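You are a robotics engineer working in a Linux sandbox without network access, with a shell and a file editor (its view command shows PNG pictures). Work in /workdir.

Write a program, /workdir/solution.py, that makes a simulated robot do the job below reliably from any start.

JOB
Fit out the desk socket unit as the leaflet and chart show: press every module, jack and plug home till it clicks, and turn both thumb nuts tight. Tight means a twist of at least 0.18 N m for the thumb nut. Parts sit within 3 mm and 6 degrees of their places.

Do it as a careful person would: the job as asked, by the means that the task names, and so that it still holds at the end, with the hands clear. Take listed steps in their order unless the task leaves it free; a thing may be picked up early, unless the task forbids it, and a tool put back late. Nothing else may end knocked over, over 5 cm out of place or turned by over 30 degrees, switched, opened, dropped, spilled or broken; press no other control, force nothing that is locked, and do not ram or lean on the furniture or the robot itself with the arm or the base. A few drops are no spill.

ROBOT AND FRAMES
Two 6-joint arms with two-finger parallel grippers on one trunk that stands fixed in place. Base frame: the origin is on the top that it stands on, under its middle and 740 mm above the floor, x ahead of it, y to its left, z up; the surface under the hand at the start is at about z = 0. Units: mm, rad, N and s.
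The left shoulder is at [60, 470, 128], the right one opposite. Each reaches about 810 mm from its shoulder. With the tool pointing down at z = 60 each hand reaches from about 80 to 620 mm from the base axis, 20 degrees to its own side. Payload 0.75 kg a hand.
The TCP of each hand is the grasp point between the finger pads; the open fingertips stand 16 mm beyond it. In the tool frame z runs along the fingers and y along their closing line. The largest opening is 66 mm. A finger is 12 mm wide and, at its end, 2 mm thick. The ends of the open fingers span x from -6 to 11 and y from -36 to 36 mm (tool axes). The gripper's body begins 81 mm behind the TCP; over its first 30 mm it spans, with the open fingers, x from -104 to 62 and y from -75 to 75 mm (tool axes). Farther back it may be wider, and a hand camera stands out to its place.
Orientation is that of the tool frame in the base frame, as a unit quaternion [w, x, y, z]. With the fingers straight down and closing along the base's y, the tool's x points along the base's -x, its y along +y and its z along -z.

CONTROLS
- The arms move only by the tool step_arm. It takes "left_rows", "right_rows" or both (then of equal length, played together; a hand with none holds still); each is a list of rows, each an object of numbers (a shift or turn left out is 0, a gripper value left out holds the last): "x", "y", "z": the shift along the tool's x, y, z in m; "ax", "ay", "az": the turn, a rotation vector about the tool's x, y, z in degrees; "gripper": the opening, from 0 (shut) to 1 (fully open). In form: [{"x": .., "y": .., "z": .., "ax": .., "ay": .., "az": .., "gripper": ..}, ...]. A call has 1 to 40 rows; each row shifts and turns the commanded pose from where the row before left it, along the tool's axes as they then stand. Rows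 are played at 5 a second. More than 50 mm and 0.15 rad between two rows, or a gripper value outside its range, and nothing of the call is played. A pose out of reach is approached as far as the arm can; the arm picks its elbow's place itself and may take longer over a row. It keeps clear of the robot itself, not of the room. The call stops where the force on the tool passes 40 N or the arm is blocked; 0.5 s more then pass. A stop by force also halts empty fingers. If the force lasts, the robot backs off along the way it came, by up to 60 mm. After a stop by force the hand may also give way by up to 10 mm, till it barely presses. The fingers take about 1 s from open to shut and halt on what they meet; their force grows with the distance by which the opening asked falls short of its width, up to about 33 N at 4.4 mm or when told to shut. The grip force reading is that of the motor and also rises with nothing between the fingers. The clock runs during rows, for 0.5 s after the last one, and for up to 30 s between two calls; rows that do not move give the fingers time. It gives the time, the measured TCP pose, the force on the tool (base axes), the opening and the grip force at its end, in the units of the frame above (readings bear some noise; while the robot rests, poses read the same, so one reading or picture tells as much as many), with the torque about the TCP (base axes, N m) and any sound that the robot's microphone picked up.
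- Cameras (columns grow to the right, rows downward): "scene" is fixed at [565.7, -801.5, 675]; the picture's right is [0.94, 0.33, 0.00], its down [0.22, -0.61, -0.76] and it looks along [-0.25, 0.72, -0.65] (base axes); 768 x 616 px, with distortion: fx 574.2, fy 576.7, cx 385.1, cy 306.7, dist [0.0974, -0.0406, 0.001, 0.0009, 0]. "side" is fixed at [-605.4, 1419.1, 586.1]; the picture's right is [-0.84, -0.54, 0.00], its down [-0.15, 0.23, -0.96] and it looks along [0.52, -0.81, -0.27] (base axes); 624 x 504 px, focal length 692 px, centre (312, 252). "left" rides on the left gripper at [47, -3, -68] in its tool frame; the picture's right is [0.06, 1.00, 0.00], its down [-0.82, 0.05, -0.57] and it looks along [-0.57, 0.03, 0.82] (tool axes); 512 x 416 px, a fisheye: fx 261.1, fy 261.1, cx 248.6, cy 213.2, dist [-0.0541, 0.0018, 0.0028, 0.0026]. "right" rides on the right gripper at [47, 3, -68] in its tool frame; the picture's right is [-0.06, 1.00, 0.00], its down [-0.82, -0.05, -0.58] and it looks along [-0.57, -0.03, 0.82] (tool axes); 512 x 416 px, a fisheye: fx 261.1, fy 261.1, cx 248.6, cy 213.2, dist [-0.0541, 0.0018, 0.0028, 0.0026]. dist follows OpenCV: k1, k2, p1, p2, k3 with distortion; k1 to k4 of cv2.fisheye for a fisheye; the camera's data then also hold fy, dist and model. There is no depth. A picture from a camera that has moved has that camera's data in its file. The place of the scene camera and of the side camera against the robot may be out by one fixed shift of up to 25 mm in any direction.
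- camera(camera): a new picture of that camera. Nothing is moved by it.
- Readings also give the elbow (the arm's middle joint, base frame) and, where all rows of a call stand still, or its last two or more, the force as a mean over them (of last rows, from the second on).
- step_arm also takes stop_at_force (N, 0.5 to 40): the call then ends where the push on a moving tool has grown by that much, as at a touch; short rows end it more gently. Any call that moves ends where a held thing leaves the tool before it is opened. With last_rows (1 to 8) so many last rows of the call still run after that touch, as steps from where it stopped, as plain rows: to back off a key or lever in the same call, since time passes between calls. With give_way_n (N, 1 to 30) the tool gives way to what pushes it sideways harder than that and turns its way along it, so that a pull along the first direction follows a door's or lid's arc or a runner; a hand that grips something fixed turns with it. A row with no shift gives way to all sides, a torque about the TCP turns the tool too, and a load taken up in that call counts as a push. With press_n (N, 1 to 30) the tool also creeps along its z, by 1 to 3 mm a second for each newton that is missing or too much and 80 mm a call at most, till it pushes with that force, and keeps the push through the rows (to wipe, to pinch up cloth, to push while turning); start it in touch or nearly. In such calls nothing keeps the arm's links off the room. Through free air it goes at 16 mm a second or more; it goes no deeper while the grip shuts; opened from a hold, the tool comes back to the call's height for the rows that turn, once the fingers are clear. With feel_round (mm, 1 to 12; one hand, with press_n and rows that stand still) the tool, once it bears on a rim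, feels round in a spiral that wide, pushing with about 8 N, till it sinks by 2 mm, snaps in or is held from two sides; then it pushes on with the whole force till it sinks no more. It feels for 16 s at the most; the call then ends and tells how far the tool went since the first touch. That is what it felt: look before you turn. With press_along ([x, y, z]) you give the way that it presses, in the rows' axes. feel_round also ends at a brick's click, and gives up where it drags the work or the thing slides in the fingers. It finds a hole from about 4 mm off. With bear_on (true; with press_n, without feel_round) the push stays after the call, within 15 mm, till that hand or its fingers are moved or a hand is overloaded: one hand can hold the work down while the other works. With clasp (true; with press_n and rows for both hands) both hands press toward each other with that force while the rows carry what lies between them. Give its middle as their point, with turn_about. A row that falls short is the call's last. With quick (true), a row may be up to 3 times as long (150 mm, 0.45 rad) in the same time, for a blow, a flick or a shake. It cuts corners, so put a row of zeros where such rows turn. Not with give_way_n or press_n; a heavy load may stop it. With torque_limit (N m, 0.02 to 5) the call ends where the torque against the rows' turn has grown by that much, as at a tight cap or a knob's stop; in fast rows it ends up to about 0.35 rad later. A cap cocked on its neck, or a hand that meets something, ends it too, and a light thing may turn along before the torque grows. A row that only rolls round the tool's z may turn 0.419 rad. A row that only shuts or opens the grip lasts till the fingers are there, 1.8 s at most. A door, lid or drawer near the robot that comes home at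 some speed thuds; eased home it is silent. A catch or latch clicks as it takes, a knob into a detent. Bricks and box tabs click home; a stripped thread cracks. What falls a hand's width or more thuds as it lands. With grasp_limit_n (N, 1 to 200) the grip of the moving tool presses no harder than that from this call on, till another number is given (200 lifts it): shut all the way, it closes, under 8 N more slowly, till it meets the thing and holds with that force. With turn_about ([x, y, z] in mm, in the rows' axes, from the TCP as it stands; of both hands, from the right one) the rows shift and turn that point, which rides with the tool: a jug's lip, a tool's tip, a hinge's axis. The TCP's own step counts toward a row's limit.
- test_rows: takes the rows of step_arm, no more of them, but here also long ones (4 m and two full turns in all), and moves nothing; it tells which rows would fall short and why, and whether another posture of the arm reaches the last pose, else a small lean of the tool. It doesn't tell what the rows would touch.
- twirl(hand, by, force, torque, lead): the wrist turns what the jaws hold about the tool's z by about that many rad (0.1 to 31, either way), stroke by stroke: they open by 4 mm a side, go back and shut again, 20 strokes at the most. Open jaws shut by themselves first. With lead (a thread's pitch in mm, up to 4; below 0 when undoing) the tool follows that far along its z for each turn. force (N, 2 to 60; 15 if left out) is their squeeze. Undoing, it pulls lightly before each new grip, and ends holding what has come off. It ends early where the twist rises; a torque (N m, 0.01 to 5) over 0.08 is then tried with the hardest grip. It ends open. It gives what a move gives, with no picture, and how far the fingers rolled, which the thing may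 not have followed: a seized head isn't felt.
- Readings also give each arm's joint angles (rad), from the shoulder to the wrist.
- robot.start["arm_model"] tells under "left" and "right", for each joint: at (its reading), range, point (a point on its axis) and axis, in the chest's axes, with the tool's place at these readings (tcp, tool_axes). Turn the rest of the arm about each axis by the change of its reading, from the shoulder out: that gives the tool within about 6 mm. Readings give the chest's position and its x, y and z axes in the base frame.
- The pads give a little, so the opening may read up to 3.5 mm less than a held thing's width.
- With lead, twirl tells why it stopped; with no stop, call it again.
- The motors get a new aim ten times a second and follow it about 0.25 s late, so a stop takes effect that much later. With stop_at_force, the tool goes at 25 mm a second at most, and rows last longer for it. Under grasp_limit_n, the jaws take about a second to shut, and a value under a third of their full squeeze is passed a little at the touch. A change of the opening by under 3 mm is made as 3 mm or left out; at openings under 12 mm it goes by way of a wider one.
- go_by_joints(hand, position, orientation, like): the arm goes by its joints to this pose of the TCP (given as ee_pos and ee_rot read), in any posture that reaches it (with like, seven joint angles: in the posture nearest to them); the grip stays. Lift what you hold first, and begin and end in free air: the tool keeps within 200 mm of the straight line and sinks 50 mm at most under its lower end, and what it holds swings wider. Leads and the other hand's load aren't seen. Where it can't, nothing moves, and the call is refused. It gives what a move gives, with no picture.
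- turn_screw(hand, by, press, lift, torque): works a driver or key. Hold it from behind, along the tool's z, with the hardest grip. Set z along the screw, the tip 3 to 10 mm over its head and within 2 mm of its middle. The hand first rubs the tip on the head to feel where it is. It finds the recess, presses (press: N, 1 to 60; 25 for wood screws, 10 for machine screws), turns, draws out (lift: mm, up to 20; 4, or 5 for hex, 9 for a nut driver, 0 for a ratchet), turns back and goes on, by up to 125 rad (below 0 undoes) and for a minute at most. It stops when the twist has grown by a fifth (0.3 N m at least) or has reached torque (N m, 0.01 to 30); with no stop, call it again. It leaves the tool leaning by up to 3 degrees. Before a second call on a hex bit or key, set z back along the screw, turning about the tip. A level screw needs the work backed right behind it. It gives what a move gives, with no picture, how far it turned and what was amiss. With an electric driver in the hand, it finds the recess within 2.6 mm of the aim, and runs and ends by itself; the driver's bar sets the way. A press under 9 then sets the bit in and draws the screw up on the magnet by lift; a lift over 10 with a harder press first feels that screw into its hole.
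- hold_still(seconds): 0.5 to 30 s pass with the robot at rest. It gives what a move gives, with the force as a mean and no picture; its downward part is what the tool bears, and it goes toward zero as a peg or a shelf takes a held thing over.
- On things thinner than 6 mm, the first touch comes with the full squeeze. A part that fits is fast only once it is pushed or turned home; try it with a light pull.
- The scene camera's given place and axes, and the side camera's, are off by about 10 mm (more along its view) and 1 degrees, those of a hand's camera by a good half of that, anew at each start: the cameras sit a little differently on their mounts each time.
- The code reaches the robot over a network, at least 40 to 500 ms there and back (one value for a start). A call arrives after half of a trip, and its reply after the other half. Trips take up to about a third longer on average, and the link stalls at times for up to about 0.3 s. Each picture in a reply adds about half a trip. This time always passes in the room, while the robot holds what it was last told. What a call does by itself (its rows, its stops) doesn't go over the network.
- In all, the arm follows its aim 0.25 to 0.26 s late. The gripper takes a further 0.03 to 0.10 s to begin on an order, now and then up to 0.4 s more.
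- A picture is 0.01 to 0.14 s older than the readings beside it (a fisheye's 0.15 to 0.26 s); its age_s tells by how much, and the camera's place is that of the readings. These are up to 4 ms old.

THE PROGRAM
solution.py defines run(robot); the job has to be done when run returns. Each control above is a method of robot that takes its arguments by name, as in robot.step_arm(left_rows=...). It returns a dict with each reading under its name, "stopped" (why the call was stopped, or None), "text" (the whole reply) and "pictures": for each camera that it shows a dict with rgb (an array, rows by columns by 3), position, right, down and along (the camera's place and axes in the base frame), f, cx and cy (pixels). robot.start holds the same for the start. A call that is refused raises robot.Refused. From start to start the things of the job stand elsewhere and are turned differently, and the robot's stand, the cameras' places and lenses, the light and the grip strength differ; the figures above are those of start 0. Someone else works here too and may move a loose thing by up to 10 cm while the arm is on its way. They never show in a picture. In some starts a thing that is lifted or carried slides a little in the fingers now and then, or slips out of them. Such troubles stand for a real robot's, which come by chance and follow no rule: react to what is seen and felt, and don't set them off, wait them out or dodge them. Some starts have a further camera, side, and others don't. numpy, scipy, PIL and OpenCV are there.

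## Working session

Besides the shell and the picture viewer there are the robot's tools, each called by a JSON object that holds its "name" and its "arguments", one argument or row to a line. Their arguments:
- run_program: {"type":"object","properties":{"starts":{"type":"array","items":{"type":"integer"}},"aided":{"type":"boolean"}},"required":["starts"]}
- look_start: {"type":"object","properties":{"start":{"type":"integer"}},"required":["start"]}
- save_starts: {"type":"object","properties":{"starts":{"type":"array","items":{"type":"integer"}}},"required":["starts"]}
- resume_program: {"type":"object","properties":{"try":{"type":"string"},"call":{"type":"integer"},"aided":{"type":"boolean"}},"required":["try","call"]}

Start 0 reads:
t: 0.0
left_ee_pos: [331.5, 255.4, 285.9]
left_ee_rot: [-0.005, 0.001, 1.0, 0.005]
left_ft_force: [-0.6, -0.6, 0.1]
left_torque: [0.02, 0.01, -0.02]
left_width: 65.9
left_finger_force: 0.0
left_joint angles: [0.668, -0.017, 0.0, 1.4, 0.0, 1.775, 0.667]
left_elbow: [103.2, 436.0, 429.1]
right_ee_pos: [286.8, -33.2, 263.1]
right_ee_rot: [-0.004, -0.002, 1.0, -0.008]
right_ft_force: [-1.0, -0.4, -0.1]
right_torque: [0.01, -0.03, 0.0]
right_width: 65.9
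right_finger_force: 0.0
right_joint angles: [1.093, 0.621, 0.0, 0.517, 0.0, 2.021, 1.087]
right_elbow: [163.0, -272.0, 336.9]
chest position: [0.1, 0.0, 128.0]
chest axes: [[1.0, 0.0, 0.0], [0.0, 1.0, 0.0], [0.0, 0.0, 1.0]]
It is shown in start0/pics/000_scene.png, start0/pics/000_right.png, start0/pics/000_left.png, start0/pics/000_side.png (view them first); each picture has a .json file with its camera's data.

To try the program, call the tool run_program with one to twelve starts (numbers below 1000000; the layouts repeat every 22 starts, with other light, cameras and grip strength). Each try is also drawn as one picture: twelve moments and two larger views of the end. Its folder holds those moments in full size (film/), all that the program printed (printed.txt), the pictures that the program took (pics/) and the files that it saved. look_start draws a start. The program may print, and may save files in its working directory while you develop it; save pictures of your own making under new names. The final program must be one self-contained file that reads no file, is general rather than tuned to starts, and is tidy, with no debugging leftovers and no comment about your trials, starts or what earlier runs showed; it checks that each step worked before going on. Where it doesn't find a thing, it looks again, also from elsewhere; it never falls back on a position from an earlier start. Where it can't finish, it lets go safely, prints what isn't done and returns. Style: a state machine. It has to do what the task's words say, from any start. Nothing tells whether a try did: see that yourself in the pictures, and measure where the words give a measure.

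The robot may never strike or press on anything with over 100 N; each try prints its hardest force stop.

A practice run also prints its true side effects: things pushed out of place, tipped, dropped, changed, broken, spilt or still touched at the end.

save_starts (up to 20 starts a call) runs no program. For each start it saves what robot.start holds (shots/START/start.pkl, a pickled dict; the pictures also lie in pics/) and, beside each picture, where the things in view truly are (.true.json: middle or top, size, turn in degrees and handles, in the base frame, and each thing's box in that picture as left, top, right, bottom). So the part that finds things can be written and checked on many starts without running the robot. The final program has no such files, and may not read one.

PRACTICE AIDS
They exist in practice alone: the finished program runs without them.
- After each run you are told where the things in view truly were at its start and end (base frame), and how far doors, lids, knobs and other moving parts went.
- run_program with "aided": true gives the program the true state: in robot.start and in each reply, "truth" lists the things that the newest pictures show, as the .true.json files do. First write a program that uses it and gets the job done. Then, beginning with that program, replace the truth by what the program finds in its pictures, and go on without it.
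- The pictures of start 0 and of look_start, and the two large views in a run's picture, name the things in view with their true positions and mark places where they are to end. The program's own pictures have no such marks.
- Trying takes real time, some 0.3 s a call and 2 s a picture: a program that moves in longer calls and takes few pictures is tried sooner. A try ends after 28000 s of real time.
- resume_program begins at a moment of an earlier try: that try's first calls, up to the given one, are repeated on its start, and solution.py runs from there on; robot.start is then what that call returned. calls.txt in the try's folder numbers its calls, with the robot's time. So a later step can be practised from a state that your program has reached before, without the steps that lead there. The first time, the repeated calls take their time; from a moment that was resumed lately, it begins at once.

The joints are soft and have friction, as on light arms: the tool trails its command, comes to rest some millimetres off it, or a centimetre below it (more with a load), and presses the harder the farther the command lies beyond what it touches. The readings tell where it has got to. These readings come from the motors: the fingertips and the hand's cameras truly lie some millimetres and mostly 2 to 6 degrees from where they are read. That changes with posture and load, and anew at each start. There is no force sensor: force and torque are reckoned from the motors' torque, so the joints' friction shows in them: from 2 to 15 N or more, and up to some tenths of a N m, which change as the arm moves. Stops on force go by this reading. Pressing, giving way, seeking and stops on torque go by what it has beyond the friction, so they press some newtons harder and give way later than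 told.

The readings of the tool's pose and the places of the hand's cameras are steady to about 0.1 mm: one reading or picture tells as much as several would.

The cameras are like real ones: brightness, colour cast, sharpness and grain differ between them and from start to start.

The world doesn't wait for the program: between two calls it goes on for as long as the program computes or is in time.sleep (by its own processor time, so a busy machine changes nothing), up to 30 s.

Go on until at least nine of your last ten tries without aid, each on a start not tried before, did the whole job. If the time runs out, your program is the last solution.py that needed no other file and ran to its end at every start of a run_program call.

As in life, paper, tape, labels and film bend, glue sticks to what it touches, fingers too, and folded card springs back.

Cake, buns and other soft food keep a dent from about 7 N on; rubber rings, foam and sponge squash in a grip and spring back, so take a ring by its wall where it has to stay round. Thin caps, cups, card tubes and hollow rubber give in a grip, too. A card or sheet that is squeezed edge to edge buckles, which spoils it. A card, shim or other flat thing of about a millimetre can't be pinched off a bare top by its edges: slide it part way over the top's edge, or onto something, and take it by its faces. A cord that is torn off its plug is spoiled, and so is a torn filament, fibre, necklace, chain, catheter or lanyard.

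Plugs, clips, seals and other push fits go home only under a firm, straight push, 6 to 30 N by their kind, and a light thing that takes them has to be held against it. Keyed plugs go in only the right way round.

```bash
cd /workdir; ls -laR . | head -50; for f in start0/pics/*.json; do echo $f; cat $f; echo; done; nproc; free -g; python3 -c "import cv2, numpy, scipy; print(cv2.__version__, numpy.__version__, scipy.__version__)"; pip list 2>/dev/null
```

```text
.:
total 16
drwxr-xr-x  4 agent agent 4096 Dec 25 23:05 .
drwxr-xr-x 22 root  root  4096 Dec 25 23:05 ..
drwxr-xr-x  2 agent agent 4096 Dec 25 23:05 pics
drwxr-xr-x  3 agent agent 4096 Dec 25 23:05 start0

./pics:
total 8
drwxr-xr-x 2 agent agent 4096 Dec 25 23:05 .
drwxr-xr-x 4 agent agent 4096 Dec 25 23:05 ..

./start0:
total 12
drwxr-xr-x 3 agent agent 4096 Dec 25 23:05 .
drwxr-xr-x 4 agent agent 4096 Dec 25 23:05 ..
drwxr-xr-x 2 agent agent 4096 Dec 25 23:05 pics

./start0/pics:
total 1840
drwxr-xr-x 2 agent agent   4096 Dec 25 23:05 .
drwxr-xr-x 3 agent agent   4096 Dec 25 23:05 ..
-rw-r--r-- 1 agent agent    270 Jan  1  1970 000_left.json
-rw-r--r-- 1 agent agent 322619 Jan  1  1970 000_left.png
-rw-r--r-- 1 agent agent    270 Jan  1  1970 000_right.json
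-rw-r--r-- 1 agent agent 322867 Jan  1  1970 000_right.png
-rw-r--r-- 1 agent agent    272 Jan  1  1970 000_scene.json
-rw-r--r-- 1 agent agent 716661 Jan  1  1970 000_scene.png
-rw-r--r-- 1 agent agent    197 Jan  1  1970 000_side.json
-rw-r--r-- 1 agent agent 493533 Jan  1  1970 000_side.png
start0/pics/000_left.json
{"position": [284.8, 250.9, 355.8], "right": [-0.0581, 0.9983, 0.0093], "down": [0.8219, 0.0425, 0.5681], "along": [0.5667, 0.0408, -0.823], "f": 261.1, "cx": 248.6, "cy": 213.2, "fy": 261.1, "dist": [-0.0541, 0.0018, 0.0028, 0.0026], "model": "fisheye", "age_s": 0.223}
start0/pics/000_right.json
{"position": [240.1, -28.2, 332.7], "right": [0.055, 0.9983, -0.0161], "down": [0.8205, -0.036, 0.5705], "along": [0.5689, -0.0446, -0.8212], "f": 261.1, "cx": 248.6, "cy": 213.2, "fy": 261.1, "dist": [-0.0541, 0.0018, 0.0028, 0.0026], "model": "fisheye", "age_s": 0.21}
start0/pics/000_scene.json
{"position": [565.7, -801.5, 675.0], "right": [0.9424, 0.3344, 0.0], "down": [0.2165, -0.6102, -0.7621], "along": [-0.2548, 0.7182, -0.6475], "f": 574.2, "cx": 385.1, "cy": 306.7, "fy": 576.7, "dist": [0.0974, -0.0406, 0.001, 0.0009, 0], "model": "radial", "age_s": 0.026}
start0/pics/000_side.json
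{"position": [-605.4, 1419.1, 586.1], "right": [-0.8444, -0.5357, 0.0], "down": [-0.1471, 0.2319, -0.9615], "along": [0.5151, -0.8119, -0.2747], "f": 692.4, "cx": 312.0, "cy": 252.0, "age_s": 0.05}
2
               total        used        free      shared  buff/cache   available
Mem:               3           0           3           0           0           3
Swap:              0           0           0
4.12.0 2.3.5 1.16.1
```

View /workdir/start0/pics/000_scene.png

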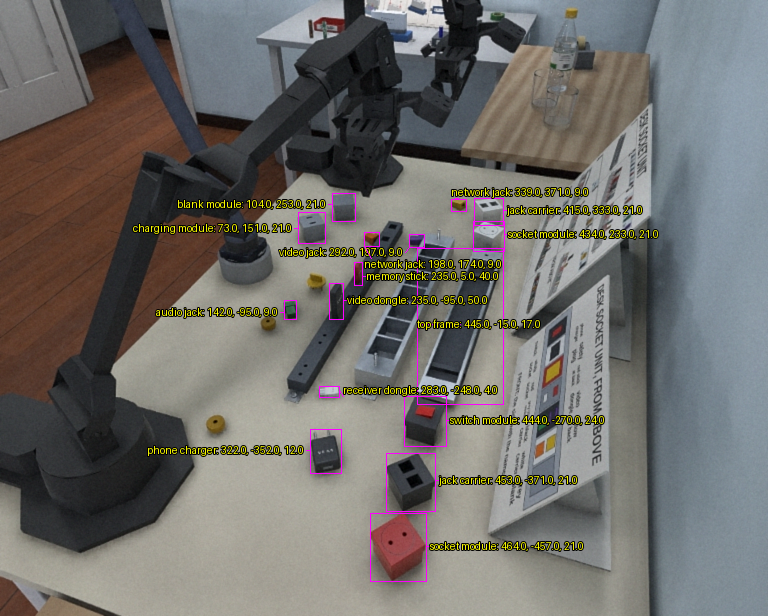

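View /workdir/start0/pics/000_right.png

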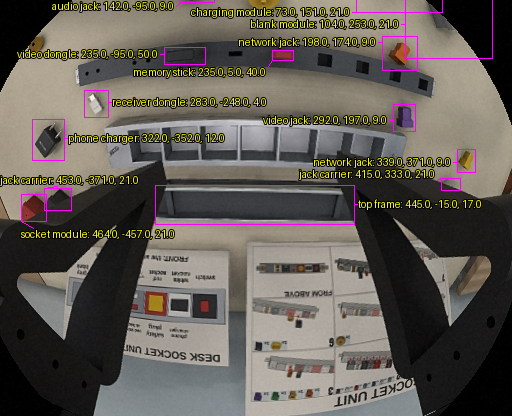

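View /workdir/start0/pics/000_left.png

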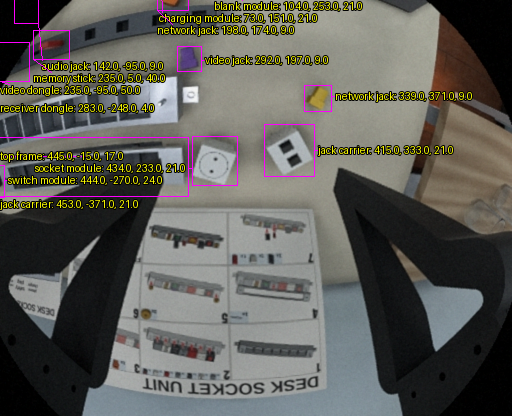

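View /workdir/start0/pics/000_side.png

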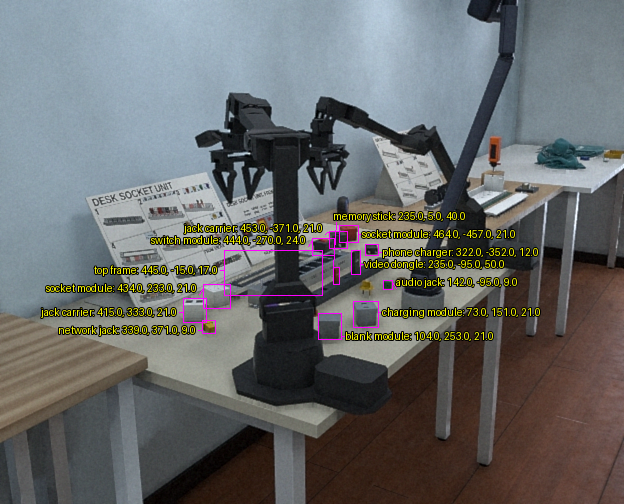

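{"name": "save_starts", "arguments": {
  "starts": [0,1,2,3,4,5,6,7,8,9,10,11,12,13,14,15,16,17,18,19]
}}

```text
shots/0: start.pkl, pics/000_scene.true.json, pics/000_right.true.json, pics/000_left.true.json, pics/000_side.true.json
shots/1: start.pkl, pics/000_scene.true.json, pics/000_right.true.json, pics/000_left.true.json, pics/000_side.true.json
shots/2: start.pkl, pics/000_scene.true.json, pics/000_right.true.json, pics/000_left.true.json, pics/000_side.true.json
shots/3: start.pkl, pics/000_scene.true.json, pics/000_right.true.json, pics/000_left.true.json, pics/000_side.true.json
shots/4: start.pkl, pics/000_scene.true.json, pics/000_right.true.json, pics/000_left.true.json, pics/000_side.true.json
shots/5: start.pkl, pics/000_scene.true.json, pics/000_right.true.json, pics/000_left.true.json, pics/000_side.true.json
shots/6: start.pkl, pics/000_scene.true.json, pics/000_right.true.json, pics/000_left.true.json, pics/000_side.true.json
shots/7: start.pkl, pics/000_scene.true.json, pics/000_right.true.json, pics/000_left.true.json, pics/000_side.true.json
shots/8: start.pkl, pics/000_scene.true.json, pics/000_right.true.json, pics/000_left.true.json, pics/000_side.true.json
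shots/9: start.pkl, pics/000_scene.true.json, pics/000_right.true.json, pics/000_left.true.json, pics/000_side.true.json
shots/10: start.pkl, pics/000_scene.true.json, pics/000_right.true.json, pics/000_left.true.json, pics/000_side.true.json
shots/11: start.pkl, pics/000_scene.true.json, pics/000_right.true.json, pics/000_left.true.json, pics/000_side.true.json
shots/12: start.pkl, pics/000_scene.true.json, pics/000_right.true.json, pics/000_left.true.json, pics/000_side.true.json
shots/13: start.pkl, pics/000_scene.true.json, pics/000_right.true.json, pics/000_left.true.json, pics/000_side.true.json
shots/14: start.pkl, pics/000_scene.true.json, pics/000_right.true.json, pics/000_left.true.json, pics/000_side.true.json
shots/15: start.pkl, pics/000_scene.true.json, pics/000_right.true.json, pics/000_left.true.json, pics/000_side.true.json
shots/16: start.pkl, pics/000_scene.true.json, pics/000_right.true.json, pics/000_left.true.json, pics/000_side.true.json
shots/17: start.pkl, pics/000_scene.true.json, pics/000_right.true.json, pics/000_left.true.json, pics/000_side.true.json
shots/18: start.pkl, pics/000_scene.true.json, pics/000_right.true.json, pics/000_left.true.json, pics/000_side.true.json
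shots/19: start.pkl, pics/000_scene.true.json, pics/000_right.true.json, pics/000_left.true.json, pics/000_side.true.json
```

{"name": "save_starts", "arguments": {
  "starts": [20,21,22,23,24,25,26,27,28,29,30,31,32,33,34,35,36,37,38,39]
}}

```text
shots/20: start.pkl, pics/000_scene.true.json, pics/000_right.true.json, pics/000_left.true.json, pics/000_side.true.json
shots/21: start.pkl, pics/000_scene.true.json, pics/000_right.true.json, pics/000_left.true.json, pics/000_side.true.json
shots/22: start.pkl, pics/000_scene.true.json, pics/000_right.true.json, pics/000_left.true.json, pics/000_side.true.json
shots/23: start.pkl, pics/000_scene.true.json, pics/000_right.true.json, pics/000_left.true.json, pics/000_side.true.json
shots/24: start.pkl, pics/000_scene.true.json, pics/000_right.true.json, pics/000_left.true.json, pics/000_side.true.json
shots/25: start.pkl, pics/000_scene.true.json, pics/000_right.true.json, pics/000_left.true.json, pics/000_side.true.json
shots/26: start.pkl, pics/000_scene.true.json, pics/000_right.true.json, pics/000_left.true.json, pics/000_side.true.json
shots/27: start.pkl, pics/000_scene.true.json, pics/000_right.true.json, pics/000_left.true.json, pics/000_side.true.json
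shots/28: start.pkl, pics/000_scene.true.json, pics/000_right.true.json, pics/000_left.true.json, pics/000_side.true.json
shots/29: start.pkl, pics/000_scene.true.json, pics/000_right.true.json, pics/000_left.true.json, pics/000_side.true.json
shots/30: start.pkl, pics/000_scene.true.json, pics/000_right.true.json, pics/000_left.true.json, pics/000_side.true.json
shots/31: start.pkl, pics/000_scene.true.json, pics/000_right.true.json, pics/000_left.true.json, pics/000_side.true.json
shots/32: start.pkl, pics/000_scene.true.json, pics/000_right.true.json, pics/000_left.true.json, pics/000_side.true.json
shots/33: start.pkl, pics/000_scene.true.json, pics/000_right.true.json, pics/000_left.true.json, pics/000_side.true.json
shots/34: start.pkl, pics/000_scene.true.json, pics/000_right.true.json, pics/000_left.true.json, pics/000_side.true.json
shots/35: start.pkl, pics/000_scene.true.json, pics/000_right.true.json, pics/000_left.true.json, pics/000_side.true.json
shots/36: start.pkl, pics/000_scene.true.json, pics/000_right.true.json, pics/000_left.true.json, pics/000_side.true.json
shots/37: start.pkl, pics/000_scene.true.json, pics/000_right.true.json, pics/000_left.true.json, pics/000_side.true.json
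shots/38: start.pkl, pics/000_scene.true.json, pics/000_right.true.json, pics/000_left.true.json, pics/000_side.true.json
shots/39: start.pkl, pics/000_scene.true.json, pics/000_right.true.json, pics/000_left.true.json, pics/000_side.true.json
```

```bash
cd /workdir; ls -la shots/0 shots/0/pics; cat shots/0/pics/000_scene.true.json; echo; python3 -c "
import pickle
d=pickle.load(open('shots/0/start.pkl','rb'))
for k,v in d.items():
    if k=='pictures':
        for c,p in v.items():
            print(c,{kk:(vv if kk!='rgb' else vv.shape) for kk,vv in p.items()})
    else: print(k,':',v)
"
```

```text
shots/0:
total 3576
drwxr-xr-x  3 agent agent    4096 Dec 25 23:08 .
drwxr-xr-x 42 agent agent    4096 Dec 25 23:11 ..
drwxr-xr-x  2 agent agent    4096 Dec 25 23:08 pics
-rw-r--r--  1 agent agent 3646012 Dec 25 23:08 start.pkl

shots/0/pics:
total 1864
drwxr-xr-x 2 agent agent   4096 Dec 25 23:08 .
drwxr-xr-x 3 agent agent   4096 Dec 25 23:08 ..
-rw-r--r-- 1 agent agent    270 Jan  1  1970 000_left.json
-rw-r--r-- 1 agent agent 313598 Jan  1  1970 000_left.png
-rw-r--r-- 1 agent agent   2634 Jan  1  1970 000_left.true.json
-rw-r--r-- 1 agent agent    270 Jan  1  1970 000_right.json
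-rw-r--r-- 1 agent agent 312833 Jan  1  1970 000_right.png
-rw-r--r-- 1 agent agent   2634 Jan  1  1970 000_right.true.json
-rw-r--r-- 1 agent agent    272 Jan  1  1970 000_scene.json
-rw-r--r-- 1 agent agent 727972 Jan  1  1970 000_scene.png
-rw-r--r-- 1 agent agent   2710 Jan  1  1970 000_scene.true.json
-rw-r--r-- 1 agent agent    197 Jan  1  1970 000_side.json
-rw-r--r-- 1 agent agent 504086 Jan  1  1970 000_side.png
-rw-r--r-- 1 agent agent   2623 Jan  1  1970 000_side.true.json
{"time_s": 0.0, "things": [{"name": "top frame", "centre": [445.0, -15.0, 17.0], "size": [406.0, 58.0, 10.0], "yaw": -90.0, "tilt": 0, "foot_top_z": [12.0, 22.0], "box": [417, 248, 503, 404]}, {"name": "switch module", "centre": [444.0, -270.0, 24.0], "size": [47.0, 47.0, 48.0], "yaw": -92.0, "tilt": 0, "foot_top_z": [0.0, 48.0], "box": [404, 396, 446, 446]}, {"name": "socket module", "centre": [434.0, 233.0, 21.0], "size": [47.0, 47.0, 42.0], "yaw": 162.0, "tilt": 0, "foot_top_z": [0.0, 42.0], "box": [473, 221, 504, 251]}, {"name": "socket module", "centre": [464.0, -457.0, 21.0], "size": [47.0, 47.0, 42.0], "yaw": 51.0, "tilt": 0, "foot_top_z": [0.0, 42.0], "box": [370, 513, 426, 581]}, {"name": "charging module", "centre": [73.0, 151.0, 21.0], "size": [47.0, 47.0, 42.0], "yaw": -139.0, "tilt": 0, "foot_top_z": [0.0, 42.0], "box": [298, 212, 325, 243]}, {"name": "jack carrier", "centre": [453.0, -371.0, 21.0], "size": [47.0, 47.0, 42.0], "yaw": -135.0, "tilt": 0, "foot_top_z": [0.0, 42.0], "box": [386, 453, 435, 511]}, {"name": "jack carrier", "centre": [415.0, 333.0, 21.0], "size": [47.0, 47.0, 42.0], "yaw": 125.0, "tilt": 0, "foot_top_z": [0.0, 42.0], "box": [474, 198, 503, 225]}, {"name": "blank module", "centre": [104.0, 253.0, 21.0], "size": [47.0, 47.0, 42.0], "yaw": -152.0, "tilt":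 0, "foot_top_z": [0.0, 42.0], "box": [332, 193, 355, 221]}, {"name": "network jack", "centre": [339.0, 371.0, 9.0], "size": [21.0, 18.0, 29.0], "yaw": 66.0, "tilt": 84, "foot_top_z": [-2.0, 19.0], "box": [451, 199, 466, 211]}, {"name": "video jack", "centre": [292.0, 197.0, 9.0], "size": [21.0, 18.0, 29.0], "yaw": 101.0, "tilt": 84, "foot_top_z": [-2.0, 19.0], "box": [409, 234, 424, 247]}, {"name": "network jack", "centre": [198.0, 174.0, 9.0], "size": [21.0, 18.0, 29.0], "yaw": 64.0, "tilt": 84, "foot_top_z": [-2.0, 19.0], "box": [364, 232, 379, 246]}, {"name": "audio jack", "centre": [142.0, -95.0, 9.0], "size": [21.0, 18.0, 29.0], "yaw": -145.0, "tilt": 84, "foot_top_z": [-2.0, 19.0], "box": [284, 300, 296, 319]}, {"name": "memory stick", "centre": [235.0, 5.0, 40.0], "size": [18.0, 9.0, 49.0], "yaw": -90.0, "tilt": 0, "foot_top_z": [15.0, 64.0], "box": [354, 262, 362, 285]}, {"name": "receiver dongle", "centre": [283.0, -248.0, 4.0], "size": [16.0, 8.0, 31.0], "yaw": 116.0, "tilt": 90, "foot_top_z": [0.0, 8.0], "box": [319, 386, 339, 397]}, {"name": "video dongle", "centre": [235.0, -95.0, 50.0], "size": [28.0, 12.0, 69.0], "yaw": -90.0, "tilt": 0, "foot_top_z": [15.0, 84.0], "box": [329, 283, 343, 319]}, {"name": "phone charger", "centre": [322.0, -352.0, 12.0], "size": [36.0, 23.0, 63.0], "yaw": 32.0, "tilt": 90, "foot_top_z": [0.0, 23.0], "box": [310, 429, 341, 473]}]}
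stopped : None
text : t: 0.0
left_ee_pos: [331.5, 255.4, 285.9]
left_ee_rot: [-0.005, 0.001, 1.0, 0.005]
left_ft_force: [-0.6, -0.6, 0.1]
left_torque: [0.02, 0.01, -0.02]
left_width: 65.9
left_finger_force: 0.0
left_joint angles: [0.668, -0.017, 0.0, 1.4, 0.0, 1.775, 0.667]
left_elbow: [103.2, 436.0, 429.1]
right_ee_pos: [286.8, -33.2, 263.1]
right_ee_rot: [-0.004, -0.002, 1.0, -0.008]
right_ft_force: [-1.0, -0.4, -0.1]
right_torque: [0.01, -0.03, 0.0]
right_width: 65.9
right_finger_force: 0.0
right_joint angles: [1.093, 0.621, 0.0, 0.517, 0.0, 2.021, 1.087]
right_elbow: [163.0, -272.0, 336.9]
chest position: [0.1, 0.0, 128.0]
chest axes: [[1.0, 0.0, 0.0], [0.0, 1.0, 0.0], [0.0, 0.0, 1.0]]
t : 0.0
left_ee_pos : [331.5, 255.4, 285.9]
left_ee_rot : [-0.005, 0.001, 1.0, 0.005]
left_ft_force : [-0.6, -0.6, 0.1]
left_torque : [0.02, 0.01, -0.02]
left_width : 65.9
left_finger_force : 0.0
left_joint angles : [0.668, -0.017, 0.0, 1.4, 0.0, 1.775, 0.667]
left_elbow : [103.2, 436.0, 429.1]
right_ee_pos : [286.8, -33.2, 263.1]
right_ee_rot : [-0.004, -0.002, 1.0, -0.008]
right_ft_force : [-1.0, -0.4, -0.1]
right_torque : [0.01, -0.03, 0.0]
right_width : 65.9
right_finger_force : 0.0
right_joint angles : [1.093, 0.621, 0.0, 0.517, 0.0, 2.021, 1.087]
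right_elbow : [163.0, -272.0, 336.9]
chest position : [0.1, 0.0, 128.0]
chest axes : [[1.0, 0.0, 0.0], [0.0, 1.0, 0.0], [0.0, 0.0, 1.0]]
scene {'position': array([ 565.7, -801.5,  675. ]), 'right': array([0.9424, 0.3344, 0.    ]), 'down': array([ 0.2165, -0.6102, -0.7621]), 'along': array([-0.2548,  0.7182, -0.6475]), 'f': 574.2, 'cx': 385.1, 'cy': 306.7, 'fy': 576.7, 'dist': array([ 0.0974, -0.0406,  0.001 ,  0.0009,  0.    ]), 'model': 'radial', 'age_s': 0.026, 'rgb': (616, 768, 3)}
right {'position': array([240.1, -28.2, 332.7]), 'right': array([ 0.055 ,  0.9983, -0.0161]), 'down': array([ 0.8205, -0.036 ,  0.5705]), 'along': array([ 0.5689, -0.0446, -0.8212]), 'f': 261.1, 'cx': 248.6, 'cy': 213.2, 'fy': 261.1, 'dist': array([-0.0541,  0.0018,  0.0028,  0.0026]), 'model': 'fisheye', 'age_s': 0.21, 'rgb': (416, 512, 3)}
left {'position': array([284.8, 250.9, 355.8]), 'right': array([-0.0581,  0.9983,  0.0093]), 'down': array([0.8219, 0.0425, 0.5681]), 'along': array([ 0.5667,  0.0408, -0.823 ]), 'f': 261.1, 'cx': 248.6, 'cy': 213.2, 'fy': 261.1, 'dist': array([-0.0541,  0.0018,  0.0028,  0.0026]), 'model': 'fisheye', 'age_s': 0.223, 'rgb': (416, 512, 3)}
side {'position': array([-605.4, 1419.1,  586.1]), 'right': array([-0.8444, -0.5357,  0.    ]), 'down': array([-0.1471,  0.2319, -0.9615]), 'along': array([ 0.5151, -0.8119, -0.2747]), 'f': 692.4, 'cx': 312.0, 'cy': 252.0, 'age_s': 0.05, 'rgb': (504, 624, 3)}
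arm_model : {'left': {'at': [0.66933, -0.0178, 0.0, 1.39923, -0.00052, 1.775, 0.66654], 'range': [[-3.05433, 3.05433], [-1.81514, 1.22173], [0.0, 0.0], [0.03491, 3.10669], [-3.05433, 3.05433], [-1.8326, 2.19911], [-3.05433, 3.05433]], 'point': [[60.0, 470.0, -48.0], [60.0, 470.0, 0.0], [60.0, 470.0, 0.0], [102.5, 436.4, 301.0], [256.6, 314.5, 338.7], [333.6, 253.6, 357.5], [332.4, 254.6, 252.7]], 'axis': [[0.0, 0.0, -1.0], [0.6204, 0.7843, 0.0], [0.0, 0.0, 0.0], [0.6204, 0.7843, 0.0], [-0.7703, 0.6093, -0.1881], [0.6203, 0.7843, 0.0005], [0.0114, -0.0096, 0.9999]], 'slides': [False, False, False, False, False, False, False], 'tcp': [331.4, 255.5, 157.8], 'tool_axes': [[-0.9999, 0.0018, 0.0107], [0.0019, 1.0, 0.0096], [-0.0106, 0.0096, -0.9999]]}, 'right': {'at': [1.09188, 0.62134, 0.0, 0.51749, 0.0007, 2.02039, 1.08699], 'range': [[-3.05433, 3.05433], [-1.81514, 1.22173], [0.0, 0.0], [0.03491, 3.10669], [-3.05433, 3.05433], [-1.8326, 2.19911], [-3.05433, 3.05433]], 'point': [[60.0, -470.0, -48.0], [60.0, -470.0, 0.0], [60.0, -470.0, 0.0], [162.8, -272.0, 209.3], [246.5, -110.8, 293.0], [288.3, -30.2, 334.9], [287.4, -31.8, 230.1]], 'axis': [[0.0, 0.0, 1.0], [-0.8875, 0.4608, 0.0], [0.0, 0.0, 0.0], [-0.8875, 0.4608, 0.0], [0.4185, 0.806, 0.4186], [-0.8877, 0.4605, 0.0006], [-0.0087, -0.0154, -0.9998]], 'slides': [False, False, False, False, False, False, False], 'tcp': [286.7, -33.3, 135.2], 'tool_axes': [[-1.0, -0.0043, 0.008], [-0.0044, 0.9999, -0.0153], [-0.0079, -0.0154, -0.9999]]}}
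```

```bash
cd /workdir; mkdir -p v; cat > util.py <<'EOF'
import cv2, numpy as np, json, pickle, glob
def up(path, out, s=3, box=None, rot=False):
    im=cv2.imread(path)
    if box: im=im[box[1]:box[3],box[0]:box[2]]
    if rot: im=cv2.rotate(im,cv2.ROTATE_180)
    im=cv2.resize(im,None,fx=s,fy=s,interpolation=cv2.INTER_CUBIC)
    cv2.imwrite(out,im)
EOF
python3 -c "
from util import *
up('shots/0/pics/000_scene.png','v/a.png',3,(190,150,670,616))
up('shots/0/pics/000_right.png','v/b.png',3,None,True)
up('shots/0/pics/000_left.png','v/c.png',3,None,True)
"
```

```text
(no output)
```

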